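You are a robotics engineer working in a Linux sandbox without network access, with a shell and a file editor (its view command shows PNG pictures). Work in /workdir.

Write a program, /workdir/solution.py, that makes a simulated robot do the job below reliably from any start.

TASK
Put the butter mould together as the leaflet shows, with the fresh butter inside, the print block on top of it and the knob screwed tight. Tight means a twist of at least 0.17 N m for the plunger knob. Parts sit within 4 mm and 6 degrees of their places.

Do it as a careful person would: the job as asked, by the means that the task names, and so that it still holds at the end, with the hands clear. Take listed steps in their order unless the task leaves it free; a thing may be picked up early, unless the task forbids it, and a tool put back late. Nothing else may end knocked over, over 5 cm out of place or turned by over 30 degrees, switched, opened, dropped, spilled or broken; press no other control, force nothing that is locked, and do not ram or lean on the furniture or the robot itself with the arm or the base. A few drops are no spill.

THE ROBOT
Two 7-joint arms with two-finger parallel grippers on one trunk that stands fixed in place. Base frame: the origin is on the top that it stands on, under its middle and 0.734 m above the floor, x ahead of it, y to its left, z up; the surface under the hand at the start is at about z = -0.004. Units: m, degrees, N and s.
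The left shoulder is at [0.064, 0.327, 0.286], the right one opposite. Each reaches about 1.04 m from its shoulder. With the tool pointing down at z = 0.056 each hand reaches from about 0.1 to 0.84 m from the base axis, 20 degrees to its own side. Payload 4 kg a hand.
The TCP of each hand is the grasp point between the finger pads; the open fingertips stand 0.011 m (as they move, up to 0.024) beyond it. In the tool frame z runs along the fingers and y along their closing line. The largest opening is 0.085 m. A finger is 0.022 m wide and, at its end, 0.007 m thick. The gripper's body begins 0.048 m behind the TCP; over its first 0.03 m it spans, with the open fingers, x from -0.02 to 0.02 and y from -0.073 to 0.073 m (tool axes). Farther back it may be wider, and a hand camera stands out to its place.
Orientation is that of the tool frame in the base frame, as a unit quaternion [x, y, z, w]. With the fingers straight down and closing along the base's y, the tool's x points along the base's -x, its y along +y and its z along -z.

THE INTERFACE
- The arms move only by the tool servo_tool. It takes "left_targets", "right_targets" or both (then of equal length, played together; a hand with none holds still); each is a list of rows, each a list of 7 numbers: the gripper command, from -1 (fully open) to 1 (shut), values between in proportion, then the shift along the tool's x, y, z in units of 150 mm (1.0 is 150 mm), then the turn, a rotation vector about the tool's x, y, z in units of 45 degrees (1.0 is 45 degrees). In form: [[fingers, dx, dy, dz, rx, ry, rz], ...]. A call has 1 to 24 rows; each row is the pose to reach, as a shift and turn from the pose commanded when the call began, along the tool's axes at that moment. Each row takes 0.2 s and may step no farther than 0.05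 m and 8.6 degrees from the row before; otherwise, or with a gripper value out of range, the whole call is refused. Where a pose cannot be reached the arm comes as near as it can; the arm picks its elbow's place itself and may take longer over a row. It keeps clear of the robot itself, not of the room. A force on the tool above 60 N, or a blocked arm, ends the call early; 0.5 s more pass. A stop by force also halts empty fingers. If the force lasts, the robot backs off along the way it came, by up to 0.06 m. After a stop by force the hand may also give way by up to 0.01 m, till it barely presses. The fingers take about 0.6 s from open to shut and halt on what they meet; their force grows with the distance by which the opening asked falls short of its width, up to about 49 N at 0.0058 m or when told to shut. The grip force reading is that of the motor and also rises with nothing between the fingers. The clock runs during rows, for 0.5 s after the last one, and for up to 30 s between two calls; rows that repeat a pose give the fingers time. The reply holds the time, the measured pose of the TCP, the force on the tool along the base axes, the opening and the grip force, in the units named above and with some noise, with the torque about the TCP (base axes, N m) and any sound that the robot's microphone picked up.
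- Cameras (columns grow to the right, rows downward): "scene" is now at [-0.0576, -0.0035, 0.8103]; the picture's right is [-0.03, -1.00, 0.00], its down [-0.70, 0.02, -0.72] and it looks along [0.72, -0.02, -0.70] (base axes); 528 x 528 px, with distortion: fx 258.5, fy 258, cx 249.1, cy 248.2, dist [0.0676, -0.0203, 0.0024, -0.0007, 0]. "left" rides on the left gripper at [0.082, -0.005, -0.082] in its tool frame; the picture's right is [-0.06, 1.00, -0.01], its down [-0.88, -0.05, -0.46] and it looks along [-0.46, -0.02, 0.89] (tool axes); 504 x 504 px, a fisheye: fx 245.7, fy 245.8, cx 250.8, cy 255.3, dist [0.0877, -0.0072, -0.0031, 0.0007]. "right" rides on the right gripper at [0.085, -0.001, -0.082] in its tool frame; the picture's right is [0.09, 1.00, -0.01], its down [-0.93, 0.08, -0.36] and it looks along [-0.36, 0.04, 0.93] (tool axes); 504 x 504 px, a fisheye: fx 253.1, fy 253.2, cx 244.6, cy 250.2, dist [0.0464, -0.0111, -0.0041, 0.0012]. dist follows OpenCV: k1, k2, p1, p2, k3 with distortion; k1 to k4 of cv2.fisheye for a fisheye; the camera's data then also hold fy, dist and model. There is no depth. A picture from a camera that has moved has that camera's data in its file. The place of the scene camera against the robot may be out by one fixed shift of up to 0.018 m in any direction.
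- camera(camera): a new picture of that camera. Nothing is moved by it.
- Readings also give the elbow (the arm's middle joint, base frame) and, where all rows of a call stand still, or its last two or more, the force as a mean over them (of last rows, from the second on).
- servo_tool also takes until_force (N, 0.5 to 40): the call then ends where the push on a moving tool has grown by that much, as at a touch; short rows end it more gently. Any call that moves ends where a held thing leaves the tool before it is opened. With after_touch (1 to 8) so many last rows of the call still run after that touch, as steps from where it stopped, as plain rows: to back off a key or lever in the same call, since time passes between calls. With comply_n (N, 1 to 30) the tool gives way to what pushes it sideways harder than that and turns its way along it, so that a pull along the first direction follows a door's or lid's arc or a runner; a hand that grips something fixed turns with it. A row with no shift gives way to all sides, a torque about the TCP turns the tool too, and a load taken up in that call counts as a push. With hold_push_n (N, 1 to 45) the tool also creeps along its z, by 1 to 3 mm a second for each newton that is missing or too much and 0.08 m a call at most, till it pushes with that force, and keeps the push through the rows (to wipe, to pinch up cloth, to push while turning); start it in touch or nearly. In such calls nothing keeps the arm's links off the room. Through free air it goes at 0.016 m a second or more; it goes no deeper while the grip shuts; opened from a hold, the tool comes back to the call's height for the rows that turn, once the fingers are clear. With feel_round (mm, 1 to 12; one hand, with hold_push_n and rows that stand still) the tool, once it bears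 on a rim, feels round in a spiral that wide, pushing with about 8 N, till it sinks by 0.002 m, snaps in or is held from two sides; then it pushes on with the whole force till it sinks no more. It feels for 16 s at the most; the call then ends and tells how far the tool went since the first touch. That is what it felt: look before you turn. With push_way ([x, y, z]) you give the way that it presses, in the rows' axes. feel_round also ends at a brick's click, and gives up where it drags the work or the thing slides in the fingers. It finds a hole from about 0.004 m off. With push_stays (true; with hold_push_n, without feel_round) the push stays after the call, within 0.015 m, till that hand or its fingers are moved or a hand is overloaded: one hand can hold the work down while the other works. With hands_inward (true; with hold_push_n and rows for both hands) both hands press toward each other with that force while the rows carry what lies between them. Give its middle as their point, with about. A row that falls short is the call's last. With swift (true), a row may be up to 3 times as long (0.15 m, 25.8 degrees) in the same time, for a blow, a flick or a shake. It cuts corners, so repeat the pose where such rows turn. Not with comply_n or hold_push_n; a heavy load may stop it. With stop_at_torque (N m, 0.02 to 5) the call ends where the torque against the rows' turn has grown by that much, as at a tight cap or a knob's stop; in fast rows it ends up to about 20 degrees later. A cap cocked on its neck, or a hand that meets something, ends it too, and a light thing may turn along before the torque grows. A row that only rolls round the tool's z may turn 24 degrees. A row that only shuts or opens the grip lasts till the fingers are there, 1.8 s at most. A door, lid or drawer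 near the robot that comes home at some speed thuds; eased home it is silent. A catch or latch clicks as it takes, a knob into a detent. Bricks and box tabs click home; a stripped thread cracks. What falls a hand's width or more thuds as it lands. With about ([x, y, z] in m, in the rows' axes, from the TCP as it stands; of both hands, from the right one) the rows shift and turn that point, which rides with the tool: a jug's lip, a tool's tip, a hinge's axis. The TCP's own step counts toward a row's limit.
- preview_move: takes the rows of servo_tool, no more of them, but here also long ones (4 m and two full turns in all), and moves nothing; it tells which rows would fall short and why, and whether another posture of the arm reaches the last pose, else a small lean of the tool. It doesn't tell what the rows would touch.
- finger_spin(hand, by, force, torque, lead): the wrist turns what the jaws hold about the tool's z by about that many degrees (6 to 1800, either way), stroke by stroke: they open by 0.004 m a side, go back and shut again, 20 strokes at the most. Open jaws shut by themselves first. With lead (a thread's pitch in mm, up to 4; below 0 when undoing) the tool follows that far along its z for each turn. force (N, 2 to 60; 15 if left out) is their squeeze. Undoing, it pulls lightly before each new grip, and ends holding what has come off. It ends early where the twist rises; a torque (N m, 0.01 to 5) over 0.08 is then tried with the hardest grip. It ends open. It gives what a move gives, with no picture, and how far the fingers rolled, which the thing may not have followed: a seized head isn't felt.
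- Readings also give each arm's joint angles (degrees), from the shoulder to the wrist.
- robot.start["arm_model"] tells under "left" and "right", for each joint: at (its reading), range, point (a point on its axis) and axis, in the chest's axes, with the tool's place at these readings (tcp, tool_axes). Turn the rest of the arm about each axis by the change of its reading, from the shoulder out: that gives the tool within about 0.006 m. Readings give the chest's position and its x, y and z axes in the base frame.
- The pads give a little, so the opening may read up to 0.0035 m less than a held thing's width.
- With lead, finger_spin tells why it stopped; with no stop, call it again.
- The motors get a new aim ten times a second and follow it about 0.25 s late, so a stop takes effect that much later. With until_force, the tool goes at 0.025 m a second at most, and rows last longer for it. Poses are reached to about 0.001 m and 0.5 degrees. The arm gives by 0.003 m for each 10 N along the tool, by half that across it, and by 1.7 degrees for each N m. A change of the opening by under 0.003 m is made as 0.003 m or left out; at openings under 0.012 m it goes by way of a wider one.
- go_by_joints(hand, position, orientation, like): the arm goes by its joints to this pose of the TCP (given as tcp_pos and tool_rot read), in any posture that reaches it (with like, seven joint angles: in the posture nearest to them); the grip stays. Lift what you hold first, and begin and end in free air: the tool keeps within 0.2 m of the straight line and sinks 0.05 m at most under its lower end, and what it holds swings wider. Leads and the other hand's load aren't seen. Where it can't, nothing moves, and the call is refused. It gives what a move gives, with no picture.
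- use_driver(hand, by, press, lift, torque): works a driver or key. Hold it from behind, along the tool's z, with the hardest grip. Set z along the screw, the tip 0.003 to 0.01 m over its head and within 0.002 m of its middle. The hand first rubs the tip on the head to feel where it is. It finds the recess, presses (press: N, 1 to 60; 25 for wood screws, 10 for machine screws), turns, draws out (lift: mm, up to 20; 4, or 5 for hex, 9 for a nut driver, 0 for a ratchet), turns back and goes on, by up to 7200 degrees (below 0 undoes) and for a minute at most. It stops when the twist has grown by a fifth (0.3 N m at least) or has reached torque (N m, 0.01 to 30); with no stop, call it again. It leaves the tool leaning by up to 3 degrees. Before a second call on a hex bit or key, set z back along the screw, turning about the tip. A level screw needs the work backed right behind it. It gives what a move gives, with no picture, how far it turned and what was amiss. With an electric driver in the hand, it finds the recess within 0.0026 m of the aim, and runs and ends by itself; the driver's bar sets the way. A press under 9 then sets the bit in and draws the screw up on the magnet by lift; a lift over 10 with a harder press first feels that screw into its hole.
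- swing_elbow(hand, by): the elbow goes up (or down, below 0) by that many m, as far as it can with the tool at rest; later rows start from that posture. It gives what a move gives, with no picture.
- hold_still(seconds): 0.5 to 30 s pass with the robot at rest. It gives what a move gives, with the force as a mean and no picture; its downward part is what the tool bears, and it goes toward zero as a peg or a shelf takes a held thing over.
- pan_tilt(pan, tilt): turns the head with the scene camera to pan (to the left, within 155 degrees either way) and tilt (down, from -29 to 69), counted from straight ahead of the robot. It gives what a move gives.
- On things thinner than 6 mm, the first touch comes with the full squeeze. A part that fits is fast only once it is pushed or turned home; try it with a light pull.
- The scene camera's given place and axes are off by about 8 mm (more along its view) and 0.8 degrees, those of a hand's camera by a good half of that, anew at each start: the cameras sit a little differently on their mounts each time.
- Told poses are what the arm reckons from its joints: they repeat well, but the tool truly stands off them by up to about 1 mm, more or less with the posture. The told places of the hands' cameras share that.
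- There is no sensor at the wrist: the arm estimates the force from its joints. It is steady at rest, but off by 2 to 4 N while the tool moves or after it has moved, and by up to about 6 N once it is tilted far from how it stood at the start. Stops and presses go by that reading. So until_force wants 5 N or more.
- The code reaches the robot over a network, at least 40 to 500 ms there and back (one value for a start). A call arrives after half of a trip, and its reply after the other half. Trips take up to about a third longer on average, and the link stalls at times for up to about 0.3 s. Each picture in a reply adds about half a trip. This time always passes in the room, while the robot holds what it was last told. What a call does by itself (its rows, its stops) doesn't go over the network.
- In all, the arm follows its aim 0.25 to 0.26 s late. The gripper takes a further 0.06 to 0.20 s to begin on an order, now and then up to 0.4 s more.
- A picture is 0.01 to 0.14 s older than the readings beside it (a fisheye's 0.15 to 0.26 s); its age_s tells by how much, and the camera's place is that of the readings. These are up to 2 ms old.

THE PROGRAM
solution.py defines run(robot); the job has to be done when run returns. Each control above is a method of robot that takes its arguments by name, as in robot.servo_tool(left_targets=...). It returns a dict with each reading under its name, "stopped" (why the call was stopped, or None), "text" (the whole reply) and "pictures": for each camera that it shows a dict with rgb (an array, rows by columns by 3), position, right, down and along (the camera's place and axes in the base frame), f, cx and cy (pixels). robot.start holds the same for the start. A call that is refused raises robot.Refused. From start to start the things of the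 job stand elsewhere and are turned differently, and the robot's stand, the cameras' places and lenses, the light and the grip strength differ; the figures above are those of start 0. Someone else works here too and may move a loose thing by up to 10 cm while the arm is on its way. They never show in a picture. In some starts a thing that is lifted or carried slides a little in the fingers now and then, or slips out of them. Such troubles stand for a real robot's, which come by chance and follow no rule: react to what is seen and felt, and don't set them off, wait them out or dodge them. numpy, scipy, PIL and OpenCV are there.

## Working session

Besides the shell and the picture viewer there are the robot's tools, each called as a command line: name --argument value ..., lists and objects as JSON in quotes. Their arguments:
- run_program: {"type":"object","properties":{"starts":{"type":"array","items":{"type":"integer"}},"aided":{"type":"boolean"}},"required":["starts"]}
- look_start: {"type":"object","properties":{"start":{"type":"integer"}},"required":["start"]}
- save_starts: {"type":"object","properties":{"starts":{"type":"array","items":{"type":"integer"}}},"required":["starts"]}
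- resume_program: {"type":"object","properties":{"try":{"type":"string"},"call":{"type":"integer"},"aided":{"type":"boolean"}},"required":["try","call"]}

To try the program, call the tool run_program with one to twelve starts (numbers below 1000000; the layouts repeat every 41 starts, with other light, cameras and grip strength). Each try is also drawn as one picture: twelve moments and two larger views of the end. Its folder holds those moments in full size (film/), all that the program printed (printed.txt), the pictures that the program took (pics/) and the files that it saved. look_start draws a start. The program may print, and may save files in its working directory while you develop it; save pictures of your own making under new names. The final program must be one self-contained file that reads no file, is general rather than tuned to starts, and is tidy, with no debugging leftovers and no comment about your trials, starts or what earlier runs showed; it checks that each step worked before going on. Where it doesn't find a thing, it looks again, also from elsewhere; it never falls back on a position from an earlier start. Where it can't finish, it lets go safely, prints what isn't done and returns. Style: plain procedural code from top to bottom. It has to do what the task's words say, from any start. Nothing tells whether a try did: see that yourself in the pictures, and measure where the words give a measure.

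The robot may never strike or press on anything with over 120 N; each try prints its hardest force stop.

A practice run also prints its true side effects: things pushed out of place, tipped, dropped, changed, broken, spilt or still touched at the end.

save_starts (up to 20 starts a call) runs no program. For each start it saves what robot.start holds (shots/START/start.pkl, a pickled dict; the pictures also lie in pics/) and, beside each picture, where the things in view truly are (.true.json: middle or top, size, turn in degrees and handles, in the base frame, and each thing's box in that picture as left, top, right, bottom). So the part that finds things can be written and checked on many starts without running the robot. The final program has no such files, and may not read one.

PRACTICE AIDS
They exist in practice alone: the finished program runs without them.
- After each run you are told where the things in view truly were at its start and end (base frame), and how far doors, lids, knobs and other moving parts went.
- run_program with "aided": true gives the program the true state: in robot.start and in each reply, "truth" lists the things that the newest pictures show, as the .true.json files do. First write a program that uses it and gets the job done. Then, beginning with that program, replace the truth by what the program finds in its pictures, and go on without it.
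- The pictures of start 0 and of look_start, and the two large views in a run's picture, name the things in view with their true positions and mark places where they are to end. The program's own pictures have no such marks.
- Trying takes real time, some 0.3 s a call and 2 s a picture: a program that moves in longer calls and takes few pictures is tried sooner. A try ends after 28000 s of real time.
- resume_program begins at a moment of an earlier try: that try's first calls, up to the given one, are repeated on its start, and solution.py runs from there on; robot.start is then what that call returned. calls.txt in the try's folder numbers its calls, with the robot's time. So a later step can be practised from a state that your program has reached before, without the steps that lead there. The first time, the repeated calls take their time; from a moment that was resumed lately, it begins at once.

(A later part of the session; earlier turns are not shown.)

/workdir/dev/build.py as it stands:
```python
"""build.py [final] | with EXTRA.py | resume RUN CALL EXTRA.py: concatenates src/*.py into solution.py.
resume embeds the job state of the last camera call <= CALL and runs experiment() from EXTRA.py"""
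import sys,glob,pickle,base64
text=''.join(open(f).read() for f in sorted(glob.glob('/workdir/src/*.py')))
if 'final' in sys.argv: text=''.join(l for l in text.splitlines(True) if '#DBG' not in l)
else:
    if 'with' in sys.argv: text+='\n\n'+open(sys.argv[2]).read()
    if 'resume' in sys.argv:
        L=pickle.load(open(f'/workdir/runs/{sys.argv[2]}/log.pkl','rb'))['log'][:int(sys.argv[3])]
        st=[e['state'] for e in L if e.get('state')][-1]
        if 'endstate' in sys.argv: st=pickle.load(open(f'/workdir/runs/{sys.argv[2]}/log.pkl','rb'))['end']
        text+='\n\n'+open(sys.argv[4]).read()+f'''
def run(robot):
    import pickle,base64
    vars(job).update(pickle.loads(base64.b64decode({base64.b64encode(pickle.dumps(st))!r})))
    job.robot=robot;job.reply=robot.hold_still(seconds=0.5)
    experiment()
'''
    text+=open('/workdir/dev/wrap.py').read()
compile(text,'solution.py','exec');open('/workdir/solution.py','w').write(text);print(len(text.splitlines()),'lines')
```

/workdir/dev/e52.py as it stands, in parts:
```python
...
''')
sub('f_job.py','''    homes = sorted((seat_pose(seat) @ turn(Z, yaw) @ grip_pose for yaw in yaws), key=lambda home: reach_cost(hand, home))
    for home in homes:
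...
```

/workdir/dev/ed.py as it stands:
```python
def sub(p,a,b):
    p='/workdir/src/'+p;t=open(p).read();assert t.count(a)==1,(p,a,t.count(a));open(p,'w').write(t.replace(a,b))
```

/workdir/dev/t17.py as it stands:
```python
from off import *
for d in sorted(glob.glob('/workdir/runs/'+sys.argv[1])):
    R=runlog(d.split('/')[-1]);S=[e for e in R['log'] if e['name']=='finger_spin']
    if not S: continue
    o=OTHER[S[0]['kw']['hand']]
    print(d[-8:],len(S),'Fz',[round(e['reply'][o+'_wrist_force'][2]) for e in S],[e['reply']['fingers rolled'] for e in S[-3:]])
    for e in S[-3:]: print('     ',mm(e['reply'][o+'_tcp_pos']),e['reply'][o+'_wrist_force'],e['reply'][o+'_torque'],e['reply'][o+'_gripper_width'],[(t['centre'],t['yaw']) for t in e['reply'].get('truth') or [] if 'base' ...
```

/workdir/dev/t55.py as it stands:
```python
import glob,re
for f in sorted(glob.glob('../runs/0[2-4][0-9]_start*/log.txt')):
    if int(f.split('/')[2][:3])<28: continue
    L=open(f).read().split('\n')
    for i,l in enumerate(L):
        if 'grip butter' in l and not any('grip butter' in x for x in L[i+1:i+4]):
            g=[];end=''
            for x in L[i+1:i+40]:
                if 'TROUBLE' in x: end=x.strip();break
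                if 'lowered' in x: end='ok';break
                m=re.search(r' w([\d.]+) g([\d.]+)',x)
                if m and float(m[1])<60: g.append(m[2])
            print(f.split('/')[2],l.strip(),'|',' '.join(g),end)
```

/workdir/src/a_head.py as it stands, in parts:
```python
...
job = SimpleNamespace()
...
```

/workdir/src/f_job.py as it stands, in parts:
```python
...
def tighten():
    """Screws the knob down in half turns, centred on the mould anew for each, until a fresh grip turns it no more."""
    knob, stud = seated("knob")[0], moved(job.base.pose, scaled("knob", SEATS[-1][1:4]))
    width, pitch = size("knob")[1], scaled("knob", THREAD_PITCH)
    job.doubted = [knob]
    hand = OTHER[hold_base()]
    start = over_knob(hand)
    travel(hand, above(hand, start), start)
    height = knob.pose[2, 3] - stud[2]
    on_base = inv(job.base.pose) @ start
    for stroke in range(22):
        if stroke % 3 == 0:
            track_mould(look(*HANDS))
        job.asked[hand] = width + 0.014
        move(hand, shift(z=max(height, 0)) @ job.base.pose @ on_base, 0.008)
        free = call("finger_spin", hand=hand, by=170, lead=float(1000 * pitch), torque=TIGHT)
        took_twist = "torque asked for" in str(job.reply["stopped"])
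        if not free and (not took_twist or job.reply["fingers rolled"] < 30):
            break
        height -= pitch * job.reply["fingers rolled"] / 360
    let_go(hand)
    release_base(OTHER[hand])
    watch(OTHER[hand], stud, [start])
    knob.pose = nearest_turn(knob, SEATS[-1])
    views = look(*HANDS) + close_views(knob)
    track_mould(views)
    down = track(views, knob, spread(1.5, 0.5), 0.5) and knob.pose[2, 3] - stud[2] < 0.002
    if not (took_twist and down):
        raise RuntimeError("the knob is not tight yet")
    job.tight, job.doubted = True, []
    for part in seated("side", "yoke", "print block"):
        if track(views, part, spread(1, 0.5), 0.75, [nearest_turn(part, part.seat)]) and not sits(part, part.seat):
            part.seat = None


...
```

```bash
cd /workdir/dev && sed -i 's/<28: continue/<int(__import__("sys").argv[1]): continue/; s/0\[2-4\]/0[2-9]/' t55.py && python3 t55.py 49; grep -c "grip butter" ../runs/049_*/log.txt | cut -d/ -f3- | tr '\n' ' '; echo; grep -H -E "felt|REFUSED|TROUBLE|examined|handover|pulled" ../runs/049_*/log.txt | cut -d/ -f3- | cut -c1-150; python3 t17.py '049_*'
```

```text
049_start101 grip butter 50.5 49.2 2.7 | 2.3 2.4 2.9 2.6 2.4 2.4 ok
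049_start102 grip butter 49.5 47.6 2.8 | 2.6 2.8 3.4 2.9 3.0 3.1 ok
049_start103 grip butter 50.3 48.8 2.7 | 2.6 2.9 3.0 2.1 3.2 3.0 ok
049_start104 grip butter 48.4 47.1 2.4 | 2.4 2.8 3.2 2.4 2.5 2.8 ok
049_start105 grip butter 51.2 49.6 2.6 | 2.0 2.4 2.0 1.8 1.8 2.5 ok
049_start106 grip butter 47.7 46.6 3.2 | 2.2 1.8 1.8 1.8 1.7 1.6 ok
049_start20486 grip butter 50.1 48.7 2.8 | 2.6 3.3 3.0 2.6 2.4 2.5 ok
049_start68 grip butter 50.1 48.8 2.9 | 1.9 2.5 1.9 2.4 2.1 1.7 ok
049_start7007 grip butter 47.3 45.6 2.6 | 3.2 2.4 2.7 2.6 2.4 3.0 ok
049_start75 grip butter 49.7 48.4 2.7 | 1.8 1.9 1.6 2.4 2.4 1.3 ok
049_start101/log.txt:2 049_start102/log.txt:1 049_start103/log.txt:2 049_start104/log.txt:2 049_start105/log.txt:3 049_start106/log.txt:1 049_start20486/log.txt:2 049_start68/log.txt:1 049_start7007/log.txt:2 049_start75/log.txt:2 
049_start101/log.txt:    felt -1.1 [-0.8, -0.4, 2.2] [112.0, -64.0, -0.0]
049_start102/log.txt:    felt 0.4 [-1.1, -1.3, 1.5] [132.0, -44.0, -0.0]
049_start102/log.txt:    TROUBLE the print block is not where it was
049_start102/log.txt:    examined print block 0.788 [463.8, -136.7, 23.6] 0.1938
049_start102/log.txt:    pulled True
049_start103/log.txt:    felt -1.2 [-0.2, -1.4, 0.6] [128.0, -52.0, -0.0]
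049_start104/log.txt:    felt 1.1 [0.4, -0.2, -0.4] [104.0, -68.0, 0.0]
049_start104/log.txt:    TROUBLE the side slipped out of the fingers
049_start104/log.txt:    examined side 0.9131 [231.1, -136.6, 39.1] 0.004899
049_start104/log.txt:    pulled True
049_start105/log.txt:    felt 3.6 [-0.6, 1.7, 0.7] [92.0, -64.0, -0.0]
049_start106/log.txt:    felt -1.3 [-1.5, -0.1, 1.4] [116.0, -40.0, 0.0]
049_start20486/log.txt:    examined side 0.8418 [593.7, 265.8, 39.3] 0.07943
049_start20486/log.txt:    felt 0.2 [-0.1, -0.5, 1.9] [-140.0, -44.0, 0.0]
049_start68/log.txt:    felt -0.9 [-0.3, 0.0, 1.3] [-140.0, -44.0, 0.0]
049_start7007/log.txt:    felt 0.1 [-0.4, -1.7, 0.2] [-8.0, -52.0, 0.0]
049_start75/log.txt:    felt 0.2 [-2.0, -1.5, 2.7] [112.0, -64.0, 0.0]
start101 14 Fz [31, 31, 31, 31, 31, 30, 30, 31, 30, 30, 30, 30, 30, 30] [170.0, 42.0, 2.0]
      [483.4, 97.8, 50.9] [-2.4, -0.1, 30.3] [0.14, 0.54, -0.03] 0.0855 [([0.49, -0.003, 0.021], 93.0)] 
      [483.4, 97.7, 50.9] [-2.3, -0.3, 30.4] [0.15, 0.52, -0.01] 0.0855 [([0.49, -0.003, 0.021], 93.0)] e asked for
      [483.5, 97.7, 50.9] [-2.3, -0.3, 30.3] [0.15, 0.52, -0.01] 0.0855 [([0.49, -0.003, 0.021], 93.0)] e asked for
start102 13 Fz [30, 30, 30, 29, 29, 29, 29, 29, 28, 28, 28, 28, 28] [170.0, 141.0, 3.0]
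      [489.9, 66.4, 53.6] [-2.7, 0.1, 28.4] [0.6, 0.05, -0.26] 0.0855 [([0.413, 0.005, 0.024], 38.0)] 
      [490.1, 66.3, 53.6] [-2.4, -0.1, 28.3] [0.59, 0.06, -0.25] 0.0855 [([0.413, 0.005, 0.024], 38.0)] e asked for
      [490.3, 66.3, 53.5] [-2.1, -0.3, 28.2] [0.6, 0.07, -0.25] 0.0855 [([0.413, 0.005, 0.024], 38.0)] e asked for
start103 12 Fz [28, 30, 30, 30, 30, 30, 30, 30, 30, 30, 30, 29] [170.0, 136.0, 2.0]
      [435.6, 12.5, 50.9] [-3.6, 3.6, 29.5] [-0.48, 0.28, 0.1] 0.0855 [([0.438, -0.087, 0.021], 91.0)] 
      [435.8, 12.6, 50.8] [-3.6, 3.5, 29.5] [-0.48, 0.32, 0.08] 0.0855 [([0.438, -0.088, 0.021], 91.0)] e asked for
      [435.8, 12.6, 50.8] [-3.3, 3.0, 29.1] [-0.47, 0.23, 0.12] 0.0855 [([0.438, -0.088, 0.021], 91.0)] e asked for
start104 17 Fz [30, 30, 30, 30, 30, 30, 30, 30, 30, 30, 30, 30, 29, 29, 29, 29, 29] [170.0, 31.0, 2.0]
      [484.4, 112.6, 50.5] [-2.3, 3.1, 29.1] [0.17, 0.18, -0.01] 0.0855 [([0.424, 0.038, 0.021], 51.0)] 
      [484.5, 112.5, 50.5] [-1.9, 2.9, 29.4] [0.19, 0.18, -0.02] 0.0855 [([0.424, 0.038, 0.021], 51.0)] e asked for
      [484.5, 112.5, 50.5] [-1.9, 2.8, 29.4] [0.2, 0.17, -0.02] 0.0855 [([0.424, 0.038, 0.021], 51.0)] e asked for
start105 13 Fz [30, 30, 30, 29, 29, 29, 29, 29, 29, 29, 29, 29, 29] [170.0, 98.0, 2.0]
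      [447.4, 158.1, 50.5] [-3.2, -1.1, 29.1] [-0.22, 0.49, 0.1] 0.0856 [([0.453, 0.056, 0.024], 93.0)] 
      [447.4, 158.1, 50.5] [-3.1, -1.2, 28.8] [-0.25, 0.49, 0.15] 0.0856 [([0.453, 0.056, 0.024], 93.0)] e asked for
      [447.6, 158.3, 50.5] [-3.2, -1.1, 28.9] [-0.24, 0.47, 0.14] 0.0856 [([0.453, 0.056, 0.024], 93.0)] e asked for
start106 15 Fz [29, 29, 29, 31, 31, 31, 30, 31, 30, 30, 30, 30, 30, 30, 30] [170.0, 170.0, 12.0]
      [509.9, 99.6, 53.1] [-1.3, 3.2, 30.1] [0.37, 0.3, -0.15] 0.0855 [([0.44, 0.035, 0.024], 43.0)] 
      [510.0, 99.5, 53.1] [-1.0, 3.3, 30.1] [0.35, 0.32, -0.15] 0.0855 [([0.44, 0.035, 0.024], 43.0)] 
      [510.1, 99.5, 53.1] [-0.9, 3.3, 29.9] [0.35, 0.31, -0.12] 0.0858 [([0.44, 0.035, 0.024], 43.0)] e asked for
art20486 16 Fz [29, 29, 29, 29, 29, 29, 29, 29, 29, 29, 29, 29, 29, 28, 28, 29] [170.0, 31.0, 3.0]
      [501.2, 122.4, 50.4] [-5.7, 0.2, 28.4] [0.17, -0.16, 0.35] 0.0865 [([0.437, 0.046, 0.021], 50.0)] 
      [501.3, 122.4, 50.4] [-5.8, 0.2, 28.4] [0.16, -0.2, 0.34] 0.0865 [([0.437, 0.046, 0.021], 50.0)] e asked for
      [501.3, 122.4, 50.4] [-5.7, 0.4, 28.6] [0.14, -0.21, 0.37] 0.0865 [([0.437, 0.046, 0.021], 50.0)] e asked for
_start68 16 Fz [30, 30, 30, 30, 30, 30, 30, 30, 30, 30, 30, 30, 30, 30, 30, 30] [170.0, 32.0, 2.0]
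      [501.3, 123.0, 50.8] [-2.2, 1.0, 29.9] [0.34, -0.16, -0.08] 0.0861 [([0.437, 0.046, 0.021], 50.0)] 
      [501.3, 123.0, 50.8] [-2.3, 1.0, 30.1] [0.34, -0.15, -0.06] 0.0861 [([0.437, 0.046, 0.021], 50.0)] e asked for
      [501.3, 122.9, 50.8] [-2.4, 1.1, 29.9] [0.32, -0.21, -0.04] 0.0861 [([0.437, 0.046, 0.021], 50.0)] e asked for
tart7007 14 Fz [29, 29, 29, 29, 29, 29, 29, 29, 29, 29, 29, 28, 28, 28] [170.0, 42.0, 2.0]
      [481.3, 150.9, 48.7] [1.0, 1.5, 28.5] [0.46, 0.37, -0.12] 0.0856 [([0.418, 0.08, 0.02], 49.0)] 
      [481.4, 150.8, 48.7] [1.2, 1.3, 28.5] [0.49, 0.38, -0.14] 0.0856 [([0.419, 0.08, 0.02], 49.0)] e asked for
      [481.5, 150.8, 48.7] [1.4, 1.2, 28.5] [0.49, 0.4, -0.15] 0.0856 [([0.419, 0.08, 0.02], 49.0)] e asked for
_start75 15 Fz [29, 29, 29, 29, 29, 29, 29, 29, 29, 29, 29, 29, 29, 29, 29] [170.0, 113.0, 11.0]
      [496.7, 59.0, 52.2] [-1.9, 2.4, 28.8] [0.04, 0.33, 0.1] 0.0864 [([0.424, -0.008, 0.024], 43.0)] 
      [496.8, 59.0, 52.2] [-1.9, 2.6, 28.8] [0.02, 0.31, 0.1] 0.0864 [([0.424, -0.008, 0.024], 43.0)] e asked for
      [496.8, 59.0, 52.2] [-1.8, 2.6, 28.8] [0.01, 0.3, 0.11] 0.0864 [([0.424, -0.008, 0.024], 43.0)] e asked for
```

```bash
cd /workdir/dev && python3 - <<'E'
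from ed import sub
sub('f_job.py','''    on_base = inv(job.base.pose) @ start
''','''    on_base, torque_stops = inv(job.base.pose) @ start, 0
''')
sub('f_job.py','''        took_twist = "torque asked for" in str(job.reply["stopped"])
        if not free and (not took_twist or job.reply["fingers rolled"] < 30):
            break
''','''        torque_stops = torque_stops + 1 if "torque asked for" in str(job.reply["stopped"]) else 0
        if (torque_stops > 1 and job.reply["fingers rolled"] < 30) or not (free or torque_stops):
            break
''')
sub('f_job.py',"if not (took_twist and down):","if not (torque_stops > 1 and down):")
E
cd .. && python3 dev/build.py
```

```text
1885 lines
```

run_program --starts '[107,108,109,110,111,112,113,114,115,116]' --aided true

```text
start 107: the program ran to its end; ended at 846 s after 421 calls; force stops 0; side effects: none; picture: runs/050_start107/film.png
truly, at the start (base frame, m): mould base middle [0.396, 0.017, 0.022], turned 46.0 degrees; long mould side middle [0.191, -0.142, 0.039], turned 46.0 degrees; short mould end middle [0.309, -0.163, 0.033], turned 46.0 degrees; yoke middle [0.23, -0.269, 0.022], turned 107.0 degrees; long mould side middle [0.546, 0.229, 0.039], turned 46.0 degrees; short mould end middle [0.572, 0.112, 0.033], turned -134.0 degrees; yoke middle [0.647, 0.197, 0.022], turned -113.0 degrees; block of fresh butter middle [0.58, -0.059, 0.026], turned -115.0 degrees; print block middle [0.41, -0.238, 0.026], turned -1.0 degrees; plunger knob middle [0.724, 0.11, 0.025], turned 136.0 degrees; butter mould leaflet middle [0.231, 0.225, 0.129], turned 57.0 degrees; black work board middle [0.437, -0.022, 0.007], turned 46.0 degrees
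truly, at the end (base frame, m): mould base middle [0.398, 0.016, 0.022], turned 46.0 degrees; long mould side middle [0.375, 0.038, 0.056], turned -134.0 degrees; short mould end middle [0.361, -0.022, 0.062], turned 46.0 degrees; yoke middle [0.447, 0.067, 0.081], turned -134.0 degrees; long mould side middle [0.42, -0.006, 0.056], turned 46.0 degrees; short mould end middle [0.434, 0.054, 0.062], turned -134.0 degrees; yoke middle [0.348, -0.035, 0.081], turned -134.0 degrees; print block middle [0.397, 0.015, 0.093], turned 46.0 degrees; plunger knob middle [0.397, 0.015, 0.118], turned 105.0 degrees; butter mould leaflet middle [0.231, 0.225, 0.129], turned 57.0 degrees
The mould is together and the knob is tight.
cpu 50 calls 421

start 108: the program ran to its end; ended at 913 s after 429 calls; force stops 0; side effects: none; picture: runs/050_start108/film.png
truly, at the start (base frame, m): mould base middle [0.497, 0.009, 0.021], turned 94.0 degrees; long mould side middle [0.475, -0.262, 0.039], turned -86.0 degrees; short mould end middle [0.574, -0.186, 0.033], turned -86.0 degrees; yoke middle [0.689, -0.184, 0.021], turned -37.0 degrees; long mould side middle [0.414, 0.29, 0.039], turned 95.0 degrees; short mould end middle [0.548, 0.211, 0.033], turned -86.0 degrees; yoke middle [0.487, 0.313, 0.021], turned 175.0 degrees; block of fresh butter middle [0.704, 0.056, 0.026], turned 21.0 degrees; print block middle [0.702, -0.07, 0.026], turned 58.0 degrees; plunger knob middle [0.656, 0.199, 0.024], turned -178.0 degrees; butter mould leaflet middle [0.239, 0.052, 0.127], turned 90.0 degrees; black work board middle [0.556, 0.013, 0.006], turned 94.0 degrees
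truly, at the end (base frame, m): mould base middle [0.498, 0.008, 0.021], turned 94.0 degrees; long mould side middle [0.531, 0.009, 0.057], turned 94.0 degrees; short mould end middle [0.502, -0.048, 0.063], turned -87.0 degrees; yoke middle [0.503, -0.067, 0.083], turned -86.0 degrees; long mould side middle [0.465, 0.006, 0.057], turned -86.0 degrees; short mould end middle [0.495, 0.063, 0.063], turned -87.0 degrees; yoke middle [0.494, 0.082, 0.083], turned 94.0 degrees; print block middle [0.498, 0.007, 0.096], turned 92.0 degrees; plunger knob middle [0.498, 0.007, 0.122], turned 108.0 degrees
The mould is together and the knob is tight.
cpu 55 calls 429

start 109: the program ran to its end; ended at 1167 s after 542 calls; force stops 0; side effects: none; picture: runs/050_start109/film.png
truly, at the start (base frame, m): mould base middle [0.436, 0.047, 0.021], turned 50.0 degrees; long mould side middle [0.236, -0.133, 0.039], turned 50.0 degrees; short mould end middle [0.36, -0.146, 0.033], turned 50.0 degrees; yoke middle [0.38, -0.193, 0.021], turned -124.0 degrees; long mould side middle [0.594, 0.266, 0.039], turned 53.0 degrees; short mould end middle [0.611, 0.132, 0.033], turned -134.0 degrees; yoke middle [0.627, 0.24, 0.021], turned 124.0 degrees; block of fresh butter middle [0.522, -0.092, 0.026], turned -44.0 degrees; print block middle [0.576, -0.015, 0.026], turned 77.0 degrees; plunger knob middle [0.666, 0.11, 0.025], turned -124.0 degrees; black work board middle [0.481, 0.009, 0.006], turned 50.0 degrees; butter mould leaflet middle [0.225, 0.197, 0.127], turned 54.0 degrees
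truly, at the end (base frame, m): mould base middle [0.437, 0.046, 0.021], turned 50.0 degrees; long mould side middle [0.462, 0.025, 0.056], turned 50.0 degrees; short mould end middle [0.402, 0.004, 0.062], turned 50.0 degrees; yoke middle [0.39, -0.011, 0.082], turned -130.0 degrees; long mould side middle [0.413, 0.067, 0.056], turned -130.0 degrees; short mould end middle [0.473, 0.088, 0.062], turned -130.0 degrees; yoke middle [0.484, 0.102, 0.082], turned 50.0 degrees; print block middle [0.438, 0.046, 0.095], turned 50.0 degrees; plunger knob middle [0.438, 0.046, 0.121], turned -26.0 degrees
Setback: the side slipped out of the fingers.
Setback: the yoke slipped out of the fingers.
Setback: the yoke slipped out of the fingers.
The mould is together and the knob is tight.
cpu 82 calls 542

start 110: the program ran to its end; ended at 1042 s after 502 calls; force stops 0; side effects: none; picture: runs/050_start110/film.png
truly, at the start (base frame, m): mould base middle [0.479, 0.041, 0.017], turned 38.0 degrees; long mould side middle [0.259, -0.086, 0.033], turned 38.0 degrees; short mould end middle [0.371, -0.122, 0.028], turned 38.0 degrees; yoke middle [0.286, -0.169, 0.017], turned -169.0 degrees; long mould side middle [0.653, 0.227, 0.033], turned 38.0 degrees; short mould end middle [0.663, 0.11, 0.028], turned -142.0 degrees; yoke middle [0.745, 0.212, 0.017], turned 111.0 degrees; block of fresh butter middle [0.481, -0.203, 0.021], turned 60.0 degrees; print block middle [0.587, -0.074, 0.021], turned -149.0 degrees; plunger knob middle [0.806, 0.076, 0.02], turned 134.0 degrees; butter mould leaflet middle [0.325, 0.241, 0.124], turned 42.0 degrees; black work board middle [0.514, -0.002, 0.003], turned 38.0 degrees
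truly, at the end (base frame, m): mould base middle [0.481, 0.04, 0.017], turned 38.0 degrees; long mould side middle [0.5, 0.016, 0.05], turned 38.0 degrees; short mould end middle [0.44, 0.009, 0.056], turned -142.0 degrees; yoke middle [0.427, -0.003, 0.074], turned -142.0 degrees; long mould side middle [0.463, 0.065, 0.05], turned -142.0 degrees; short mould end middle [0.522, 0.073, 0.056], turned -142.0 degrees; yoke middle [0.537, 0.084, 0.074], turned 38.0 degrees; print block middle [0.481, 0.04, 0.086], turned -143.0 degrees; plunger knob middle [0.481, 0.04, 0.111], turned -56.0 degrees; butter mould leaflet middle [0.325, 0.241, 0.124], turned 42.0 degrees
Setback: the side slipped out of the fingers.
Setback: the knob is not where it was.
The mould is together and the knob is tight.
cpu 73 calls 502

start 111: the program ran to its end; ended at 966 s after 485 calls; force stops 0; side effects: none; picture: runs/050_start111/film.png
truly, at the start (base frame, m): mould base middle [0.418, 0.053, 0.02], turned 51.0 degrees; long mould side middle [0.219, -0.13, 0.038], turned 51.0 degrees; short mould end middle [0.343, -0.142, 0.032], turned 51.0 degrees; yoke middle [0.304, -0.189, 0.02], turned -94.0 degrees; long mould side middle [0.557, 0.285, 0.038], turned 51.0 degrees; short mould end middle [0.594, 0.166, 0.032], turned -129.0 degrees; yoke middle [0.73, 0.233, 0.02], turned -44.0 degrees; block of fresh butter middle [0.42, -0.218, 0.025], turned 146.0 degrees; print block middle [0.68, 0.043, 0.025], turned -145.0 degrees; plunger knob middle [0.511, 0.308, 0.023], turned -137.0 degrees; black work board middle [0.465, 0.015, 0.005], turned 51.0 degrees; butter mould leaflet middle [0.234, 0.233, 0.126], turned 48.0 degrees
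truly, at the end (base frame, m): mould base middle [0.42, 0.052, 0.02], turned 51.0 degrees; long mould side middle [0.445, 0.031, 0.056], turned 51.0 degrees; short mould end middle [0.385, 0.01, 0.062], turned 50.0 degrees; yoke middle [0.372, -0.006, 0.082], turned -129.0 degrees; long mould side middle [0.394, 0.073, 0.056], turned -129.0 degrees; short mould end middle [0.455, 0.094, 0.062], turned -130.0 degrees; yoke middle [0.467, 0.109, 0.082], turned -129.0 degrees; print block middle [0.419, 0.051, 0.094], turned -131.0 degrees; plunger knob middle [0.419, 0.051, 0.121], turned -7.0 degrees; butter mould leaflet middle [0.234, 0.233, 0.126], turned 48.0 degrees
Setback: the side slipped out of the fingers.
The mould is together and the knob is tight.
cpu 64 calls 485

start 112: the program ran to its end; ended at 1169 s after 513 calls; force stops 0; side effects: none; picture: runs/050_start112/film.png
truly, at the start (base frame, m): mould base middle [0.448, 0.034, 0.019], turned 43.0 degrees; long mould side middle [0.222, -0.12, 0.037], turned 43.0 degrees; short mould end middle [0.345, -0.15, 0.031], turned 43.0 degrees; yoke middle [0.329, -0.279, 0.019], turned -74.0 degrees; long mould side middle [0.619, 0.246, 0.037], turned 43.0 degrees; short mould end middle [0.623, 0.112, 0.031], turned -140.0 degrees; yoke middle [0.748, 0.099, 0.019], turned -16.0 degrees; block of fresh butter middle [0.455, -0.209, 0.024], turned 16.0 degrees; print block middle [0.613, -0.043, 0.024], turned 2.0 degrees; plunger knob middle [0.662, 0.143, 0.023], turned -18.0 degrees; butter mould leaflet middle [0.28, 0.235, 0.125], turned 48.0 degrees; black work board middle [0.488, -0.01, 0.004], turned 43.0 degrees
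truly, at the end (base frame, m): mould base middle [0.45, 0.032, 0.019], turned 43.0 degrees; long mould side middle [0.472, 0.008, 0.055], turned 42.0 degrees; short mould end middle [0.409, -0.005, 0.061], turned -138.0 degrees; yoke middle [0.394, -0.018, 0.081], turned -138.0 degrees; long mould side middle [0.428, 0.057, 0.055], turned -138.0 degrees; short mould end middle [0.491, 0.07, 0.061], turned -139.0 degrees; yoke middle [0.505, 0.083, 0.081], turned 42.0 degrees; print block middle [0.449, 0.032, 0.094], turned 42.0 degrees; plunger knob middle [0.449, 0.032, 0.121], turned -160.0 degrees; butter mould leaflet middle [0.28, 0.235, 0.125], turned 48.0 degrees
Setback: the print block slipped out of the fingers.
The mould is together and the knob is tight.
cpu 65 calls 513

start 113: the program ran to its end; ended at 1640 s after 672 calls; force stops 0; side effects: none; picture: runs/050_start113/film.png
truly, at the start (base frame, m): mould base middle [0.403, -0.051, 0.021], turned 85.0 degrees; long mould side middle [0.342, -0.298, 0.038], turned 85.0 degrees; short mould end middle [0.445, -0.243, 0.032], turned 85.0 degrees; yoke middle [0.577, -0.257, 0.021], turned 161.0 degrees; long mould side middle [0.389, 0.204, 0.038], turned 85.0 degrees; short mould end middle [0.481, 0.129, 0.032], turned -95.0 degrees; yoke middle [0.594, 0.187, 0.021], turned 130.0 degrees; block of fresh butter middle [0.533, -0.389, 0.026], turned -170.0 degrees; print block middle [0.615, -0.031, 0.026], turned 80.0 degrees; plunger knob middle [0.53, 0.185, 0.024], turned 27.0 degrees; black work board middle [0.458, -0.056, 0.007], turned 85.0 degrees; butter mould leaflet middle [0.157, 0.012, 0.128], turned 85.0 degrees
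truly, at the end (base frame, m): mould base middle [0.403, -0.052, 0.021], turned 85.0 degrees; long mould side middle [0.373, -0.049, 0.055], turned -96.0 degrees; short mould end middle [0.398, -0.104, 0.06], turned 84.0 degrees; yoke middle [0.396, -0.122, 0.079], turned 84.0 degrees; long mould side middle [0.434, -0.055, 0.055], turned 84.0 degrees; short mould end middle [0.408, -0.001, 0.06], turned 84.0 degrees; yoke middle [0.41, 0.018, 0.079], turned 84.0 degrees; print block middle [0.403, -0.053, 0.091], turned 85.0 degrees; plunger knob middle [0.403, -0.053, 0.116], turned -83.0 degrees
Setback: the end slipped out of the fingers.
Setback: the end slipped out of the fingers.
Setback: the end slipped out of the fingers.
The mould is together and the knob is tight.
cpu 169 calls 672

start 114: the program ran to its end; ended at 910 s after 423 calls; force stops 0; side effects: none; picture: runs/050_start114/film.png
truly, at the start (base frame, m): mould base middle [0.421, 0.012, 0.017], turned 50.0 degrees; long mould side middle [0.224, -0.164, 0.034], turned 50.0 degrees; short mould end middle [0.346, -0.177, 0.028], turned 50.0 degrees; yoke middle [0.322, -0.302, 0.017], turned -180.0 degrees; long mould side middle [0.558, 0.238, 0.034], turned 50.0 degrees; short mould end middle [0.593, 0.121, 0.028], turned -130.0 degrees; yoke middle [0.718, 0.139, 0.017], turned 132.0 degrees; block of fresh butter middle [0.624, -0.07, 0.022], turned 95.0 degrees; print block middle [0.44, -0.272, 0.022], turned -148.0 degrees; plunger knob middle [0.636, 0.08, 0.02], turned 43.0 degrees; butter mould leaflet middle [0.223, 0.192, 0.123], turned 49.0 degrees; black work board middle [0.466, -0.025, 0.002], turned 50.0 degrees
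truly, at the end (base frame, m): mould base middle [0.423, 0.011, 0.017], turned 50.0 degrees; long mould side middle [0.398, 0.032, 0.052], turned -130.0 degrees; short mould end middle [0.388, -0.03, 0.058], turned 50.0 degrees; yoke middle [0.376, -0.044, 0.077], turned 50.0 degrees; long mould side middle [0.447, -0.009, 0.052], turned 50.0 degrees; short mould end middle [0.458, 0.053, 0.058], turned -130.0 degrees; yoke middle [0.469, 0.067, 0.077], turned 50.0 degrees; print block middle [0.423, 0.012, 0.089], turned -130.0 degrees; plunger knob middle [0.423, 0.012, 0.115], turned 52.0 degrees
The mould is together and the knob is tight.
cpu 49 calls 423

start 115: the program ran to its end; ended at 850 s after 421 calls; force stops 0; side effects: none; picture: runs/050_start115/film.png
truly, at the start (base frame, m): mould base middle [0.474, 0.053, 0.02], turned 93.0 degrees; long mould side middle [0.451, -0.199, 0.036], turned 93.0 degrees; short mould end middle [0.545, -0.129, 0.031], turned 93.0 degrees; yoke middle [0.545, -0.241, 0.02], turned -162.0 degrees; long mould side middle [0.395, 0.31, 0.036], turned 87.0 degrees; short mould end middle [0.524, 0.241, 0.031], turned -87.0 degrees; yoke middle [0.514, 0.374, 0.02], turned -112.0 degrees; block of fresh butter middle [0.643, -0.117, 0.024], turned -19.0 degrees; print block middle [0.644, 0.002, 0.024], turned -120.0 degrees; plunger knob middle [0.606, 0.304, 0.023], turned 22.0 degrees; butter mould leaflet middle [0.205, 0.042, 0.127], turned 89.0 degrees; black work board middle [0.53, 0.056, 0.006], turned 93.0 degrees
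truly, at the end (base frame, m): mould base middle [0.475, 0.052, 0.02], turned 93.0 degrees; long mould side middle [0.506, 0.053, 0.053], turned 93.0 degrees; short mould end middle [0.478, 0.0, 0.059], turned 93.0 degrees; yoke middle [0.478, -0.017, 0.077], turned -87.0 degrees; long mould side middle [0.445, 0.05, 0.053], turned -87.0 degrees; short mould end middle [0.472, 0.103, 0.059], turned -87.0 degrees; yoke middle [0.471, 0.121, 0.077], turned -87.0 degrees; print block middle [0.476, 0.05, 0.089], turned -87.0 degrees; plunger knob middle [0.476, 0.05, 0.114], turned 136.0 degrees
The mould is together and the knob is tight.
cpu 47 calls 421

start 116: the program ran to its end; ended at 861 s after 428 calls; force stops 0; side effects: none; picture: runs/050_start116/film.png
truly, at the start (base frame, m): mould base middle [0.423, -0.007, 0.024], turned 43.0 degrees; long mould side middle [0.205, -0.16, 0.041], turned 43.0 degrees; short mould end middle [0.325, -0.187, 0.035], turned -137.0 degrees; yoke middle [0.199, -0.254, 0.024], turned 169.0 degrees; long mould side middle [0.587, 0.202, 0.041], turned 43.0 degrees; short mould end middle [0.608, 0.081, 0.035], turned -137.0 degrees; yoke middle [0.704, 0.2, 0.024], turned -134.0 degrees; block of fresh butter middle [0.456, -0.226, 0.028], turned -42.0 degrees; print block middle [0.389, -0.292, 0.028], turned -176.0 degrees; plunger knob middle [0.656, 0.079, 0.027], turned 144.0 degrees; butter mould leaflet middle [0.254, 0.159, 0.13], turned 44.0 degrees; black work board middle [0.463, -0.05, 0.009], turned 43.0 degrees
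truly, at the end (base frame, m): mould base middle [0.424, -0.008, 0.024], turned 43.0 degrees; long mould side middle [0.402, 0.016, 0.059], turned -137.0 degrees; short mould end middle [0.384, -0.045, 0.065], turned -138.0 degrees; yoke middle [0.477, 0.042, 0.084], turned -137.0 degrees; long mould side middle [0.445, -0.032, 0.059], turned 43.0 degrees; short mould end middle [0.463, 0.029, 0.065], turned -138.0 degrees; yoke middle [0.37, -0.058, 0.084], turned -137.0 degrees; print block middle [0.424, -0.007, 0.097], turned -135.0 degrees; plunger knob middle [0.424, -0.007, 0.123], turned -53.0 degrees
The mould is together and the knob is tight.
cpu 49 calls 428
```

```bash
cd /workdir; for s in 113 109 112; do echo == $s; grep -E "^    (pick|grip|TROUBLE|seek|examined|handover|push|lowered)|REFUSED|left the tool" runs/050_start$s/log.txt | awk '/TROUBLE/{f=14} {b[NR]=$0} /TROUBLE/&&!g{print b[NR-3];print b[NR-2];print b[NR-1];g=1} f>0{print; f--}' | cut -c1-190; done
```

```text
== 113
    pick end left cost 0.31 [481.0, 129.2, 33.1] d[-0.0, 0.0, 54.5] r[0.0, 180.0, 0.0] 0.03241
    grip end 8.4 8.4 38.8
174 t383.1 go_by l  p[428.3, 29.0, 190.2] F[-0.4, 0.3, 1.2] w6.0 g0.1 q[39, 29, 0, 91, 0, 60, -34] ['heard: thud', 'stopped (left hand): the held thing left the tool; the commanded pose is n
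    TROUBLE the end slipped out of the fingers
    seek end [428.7, 29.1, 160.9] 0.80[0.442 0.075 0.012] 0.80[0.442 0.074 0.012] 0.79[0.442 0.075 0.013]
    examined end 0.729 [442.2, 75.1, 12.0] 90.75
    pick end left cost 0.32 [442.2, 75.1, 12.0] d[0.0, 17.1, 25.2] r[69.3, 69.3, -69.3] 0.08193
    grip end 57.9 58 15.2
    handover end cost 0.00 d[-0.0, 0.0, 54.5] r[0.0, 180.0, 0.0]
211 t478.2 go_by l  p[486.4, 26.7, 205.8] F[-1.4, 2.1, -0.2] w54.0 g0.1 q[25, 47, 4, 59, -22, 93, -43] ['heard: thud', 'stopped (left hand): the held thing left the tool; the commanded pose 
    TROUBLE the end slipped out of the fingers
    seek end [479.2, 23.7, 190.4] 0.86[0.483 0.025 0.029] 0.85[0.483 0.025 0.028] 0.85[0.483 0.025 0.029]
    examined end 0.9282 [483.1, 25.0, 28.6] 41.45
    pick end left cost 2.44 [483.1, 25.0, 28.6] d[0.0, 19.9, 29.8] r[86.6, 86.6, -56.2] 0.08193
    grip end 57.9 58 15.9
    seek end [549.7, 266.2, 13.6] 0.79[0.549 0.263 0.013] 0.69[0.549 0.263 0.013] 0.69[0.549 0.263 0.013]
    examined end 0.7016 [549.2, 262.8, 12.3] 90.5
    pick end left cost 0.82 [549.2, 262.8, 12.3] d[0.0, 17.1, 25.2] r[69.3, 69.3, -69.3] 0.08193
    grip end 57.9 58 15.9
    handover end cost 0.00 d[-0.0, 0.0, 54.5] r[0.0, 180.0, 0.0]
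287 go_by_joints REFUSED it found no way there; nothing moved
289 go_by_joints REFUSED it found no way there; nothing moved
292 t698.9 go_by l  p[572.6, 68.4, 386.3] F[-1.5, -2.3, -0.9] w54.0 g0.0 q[26, 41, -2, 32, 1, 107, -56] ['heard: thud', 'stopped (left hand): the held thing left the tool; the commanded pose
    TROUBLE the end slipped out of the fingers
    seek end [572.2, 68.2, 369.0] 0.72[0.584 0.046 0.013] 0.72[0.584 0.046 0.013] 0.72[0.584 0.046 0.013]
    examined end 0.6846 [583.8, 46.5, 12.6] 90.5
    examined end 0.353 [742.6, 155.6, 30.1] 2.678
    seek end [458.9, -56.6, 7.9] 0.77[0.584 0.047 0.014] 0.76[0.584 0.047 0.014] 0.76[0.584 0.047 0.014]
    examined end 0.7021 [584.0, 47.6, 13.7] 92.53
    seek end [489.8, 271.9, 7.9] 0.79[0.584 0.046 0.013] 0.76[0.583 0.046 0.013] 0.56[0.584 0.046 0.017]
    examined end 0.6905 [583.7, 46.4, 12.5] 90.45
    seek end [428.1, -385.2, 7.9]
    pick end left cost 2.52 [584.0, 47.6, 13.7] d[11.6, 18.7, 25.2] r[90.0, -0.0, -0.0] 0.07446
    grip end 50.5 50.4 15.7
    handover end cost 7.20 d[-29.8, 0.0, 60.7] r[0.0, 132.0, 0.0]
    grip end 8.4 8.8 36.9
    lowered end stop 10 short 10.4 d[0.3, -0.6, 10.4] r[-0.0, -0.1, -0.3]
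== 109
    pick side right cost 0.55 [236.1, -132.2, 39.1] d[0.0, -0.0, 66.0] r[-180.0, 0.0, 0.0] 0.03482
    grip side 10.8 10.9 27.8
78 t194.2 servo r  p[236.7, -132.5, 95.2] F[1.3, 0.2, 0.8] w8.8 g0.1 ['stopped in row 3 (right hand): the held thing left the tool; the commanded pose is now the measured one']
    TROUBLE the side slipped out of the fingers
    seek side [236.9, -132.3, 62.0] 1.01[ 0.236 -0.133  0.039] 0.91[ 0.236 -0.133  0.039] 0.91[ 0.236 -0.133  0.039]
    examined side 0.9507 [236.1, -132.9, 39.0] 0.1754
    pick side right cost 0.55 [236.0, -132.9, 39.1] d[0.0, -0.0, 66.0] r[-180.0, 0.0, 0.0] 0.03482
    grip side 10.8 10.9 29.9
    lowered side stop -0.5 short 0.1 d[0.2, -0.1, 0.1] r[0.0, -0.2, 0.0]
    pick side left cost 0.63 [594.8, 267.0, 39.1] d[0.0, -0.0, 66.0] r[-180.0, 0.0, 0.0] 0.03482
    grip side 10.8 10.9 27.8
    lowered side stop -0.5 short -0.6 d[-0.2, 0.0, -0.6] r[-0.1, 0.3, -0.1]
    pick end right cost 0.44 [359.9, -145.1, 33.2] d[-0.0, 0.0, 56.1] r[0.0, 180.0, 0.0] 0.03285
    grip end 8.9 8.8 41.1
    lowered end stop -0.5 short -0.4 d[0.1, -0.3, -0.4] r[0.0, -0.2, 0.2]
    pick end left cost 0.31 [611.2, 133.0, 33.2] d[-0.0, 0.0, 56.1] r[0.0, 180.0, 0.0] 0.03285
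    grip end 8.9 8.8 38.4
    TROUBLE the yoke slipped out of the fingers
    seek yoke [557.3, 156.4, 162.6] 0.85[0.554 0.161 0.027] 0.85[0.554 0.161 0.027] 0.84[0.554 0.161 0.027]
    examined yoke 0.8434 [553.5, 160.4, 26.5] 7.396
    pick yoke left cost 0.57 [553.5, 160.4, 26.5] d[-0.0, 0.0, 43.8] r[0.0, 180.0, 0.0] 0.03777
    grip yoke 13.8 13.6 16.1
    TROUBLE the yoke slipped out of the fingers
    seek yoke [552.6, 160.2, 46.5] 0.87[0.554 0.161 0.027] 0.87[0.554 0.161 0.027] 0.84[0.554 0.161 0.027]
    examined yoke 0.8826 [553.8, 160.5, 26.6] 7.946
    pick yoke left cost 0.60 [553.8, 160.5, 26.6] d[0.0, -0.0, 43.8] r[-180.0, 0.0, 0.0] 0.03777
    grip yoke 13.8 13.6 16
    lowered yoke stop 5.5 short 5.3 d[0.3, -0.5, 5.3] r[-0.0, -0.0, -0.2]
    pick butter right cost 0.45 [522.5, -91.3, 26.3] d[-0.0, 0.0, 45.6] r[0.0, 180.0, 0.0] 0.07416
    grip butter 50.2 48.8 2.3
    lowered butter stop 30 short 29.4 d[0.8, 0.0, 29.4] r[0.1, -0.4, -0.1]
    pick print block right cost 0.38 [576.2, -14.1, 20.4] d[0.0, -0.0, 35.8] r[-180.0, 0.0, 0.0] 0.07613
    grip print block 52.1 52 16.5
    lowered print block stop -0.5 short -0.3 d[-0.0, 0.1, -0.3] r[-0.0, 0.1, 0.1]
    pick knob left cost 0.50 [666.3, 110.8, 24.7] d[-0.0, 0.0, 42.1] r[23.5, 178.5, -0.0] 0.05744
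    grip knob 33.4 32.5 4.5
== 112
    pick print block right cost 0.40 [613.1, -43.2, 18.6] d[-0.0, 0.0, 35.9] r[0.0, 180.0, 0.0] 0.07698
    grip print block 53 52.8 17.6
337 t655.9 servo r  p[612.7, -43.4, 133.2] F[-1.8, -0.6, -0.4] w51.3 g0.1 ['stopped in row 5 (right hand): the held thing left the tool; the commanded pose is now the measured one']
    TROUBLE the print block slipped out of the fingers
    seek print block [612.8, -43.4, 111.3] 0.85[ 0.613 -0.044  0.02 ] 0.85[ 0.613 -0.044  0.02 ] 0.85[ 0.613 -0.044  0.02 ]
    examined print block 0.9778 [612.9, -44.0, 19.6] 0.1591
    pick print block right cost 0.40 [612.9, -44.0, 18.5] d[0.0, -0.0, 35.9] r[-180.0, 0.0, 0.0] 0.07698
    grip print block 53 52.8 17.7
    lowered print block stop -0.5 short -0.1 d[0.3, 0.0, -0.1] r[-0.1, 0.2, -0.1]
    pick knob left cost 0.51 [661.8, 143.7, 23.0] d[0.0, -0.0, 42.3] r[-155.9, 90.0, 0.0] 0.05798
    grip knob 34 33.8 16.7
    lowered knob stop 7 short 9.1 d[0.2, -0.1, 9.1] r[0.1, -0.2, 0.0]
```

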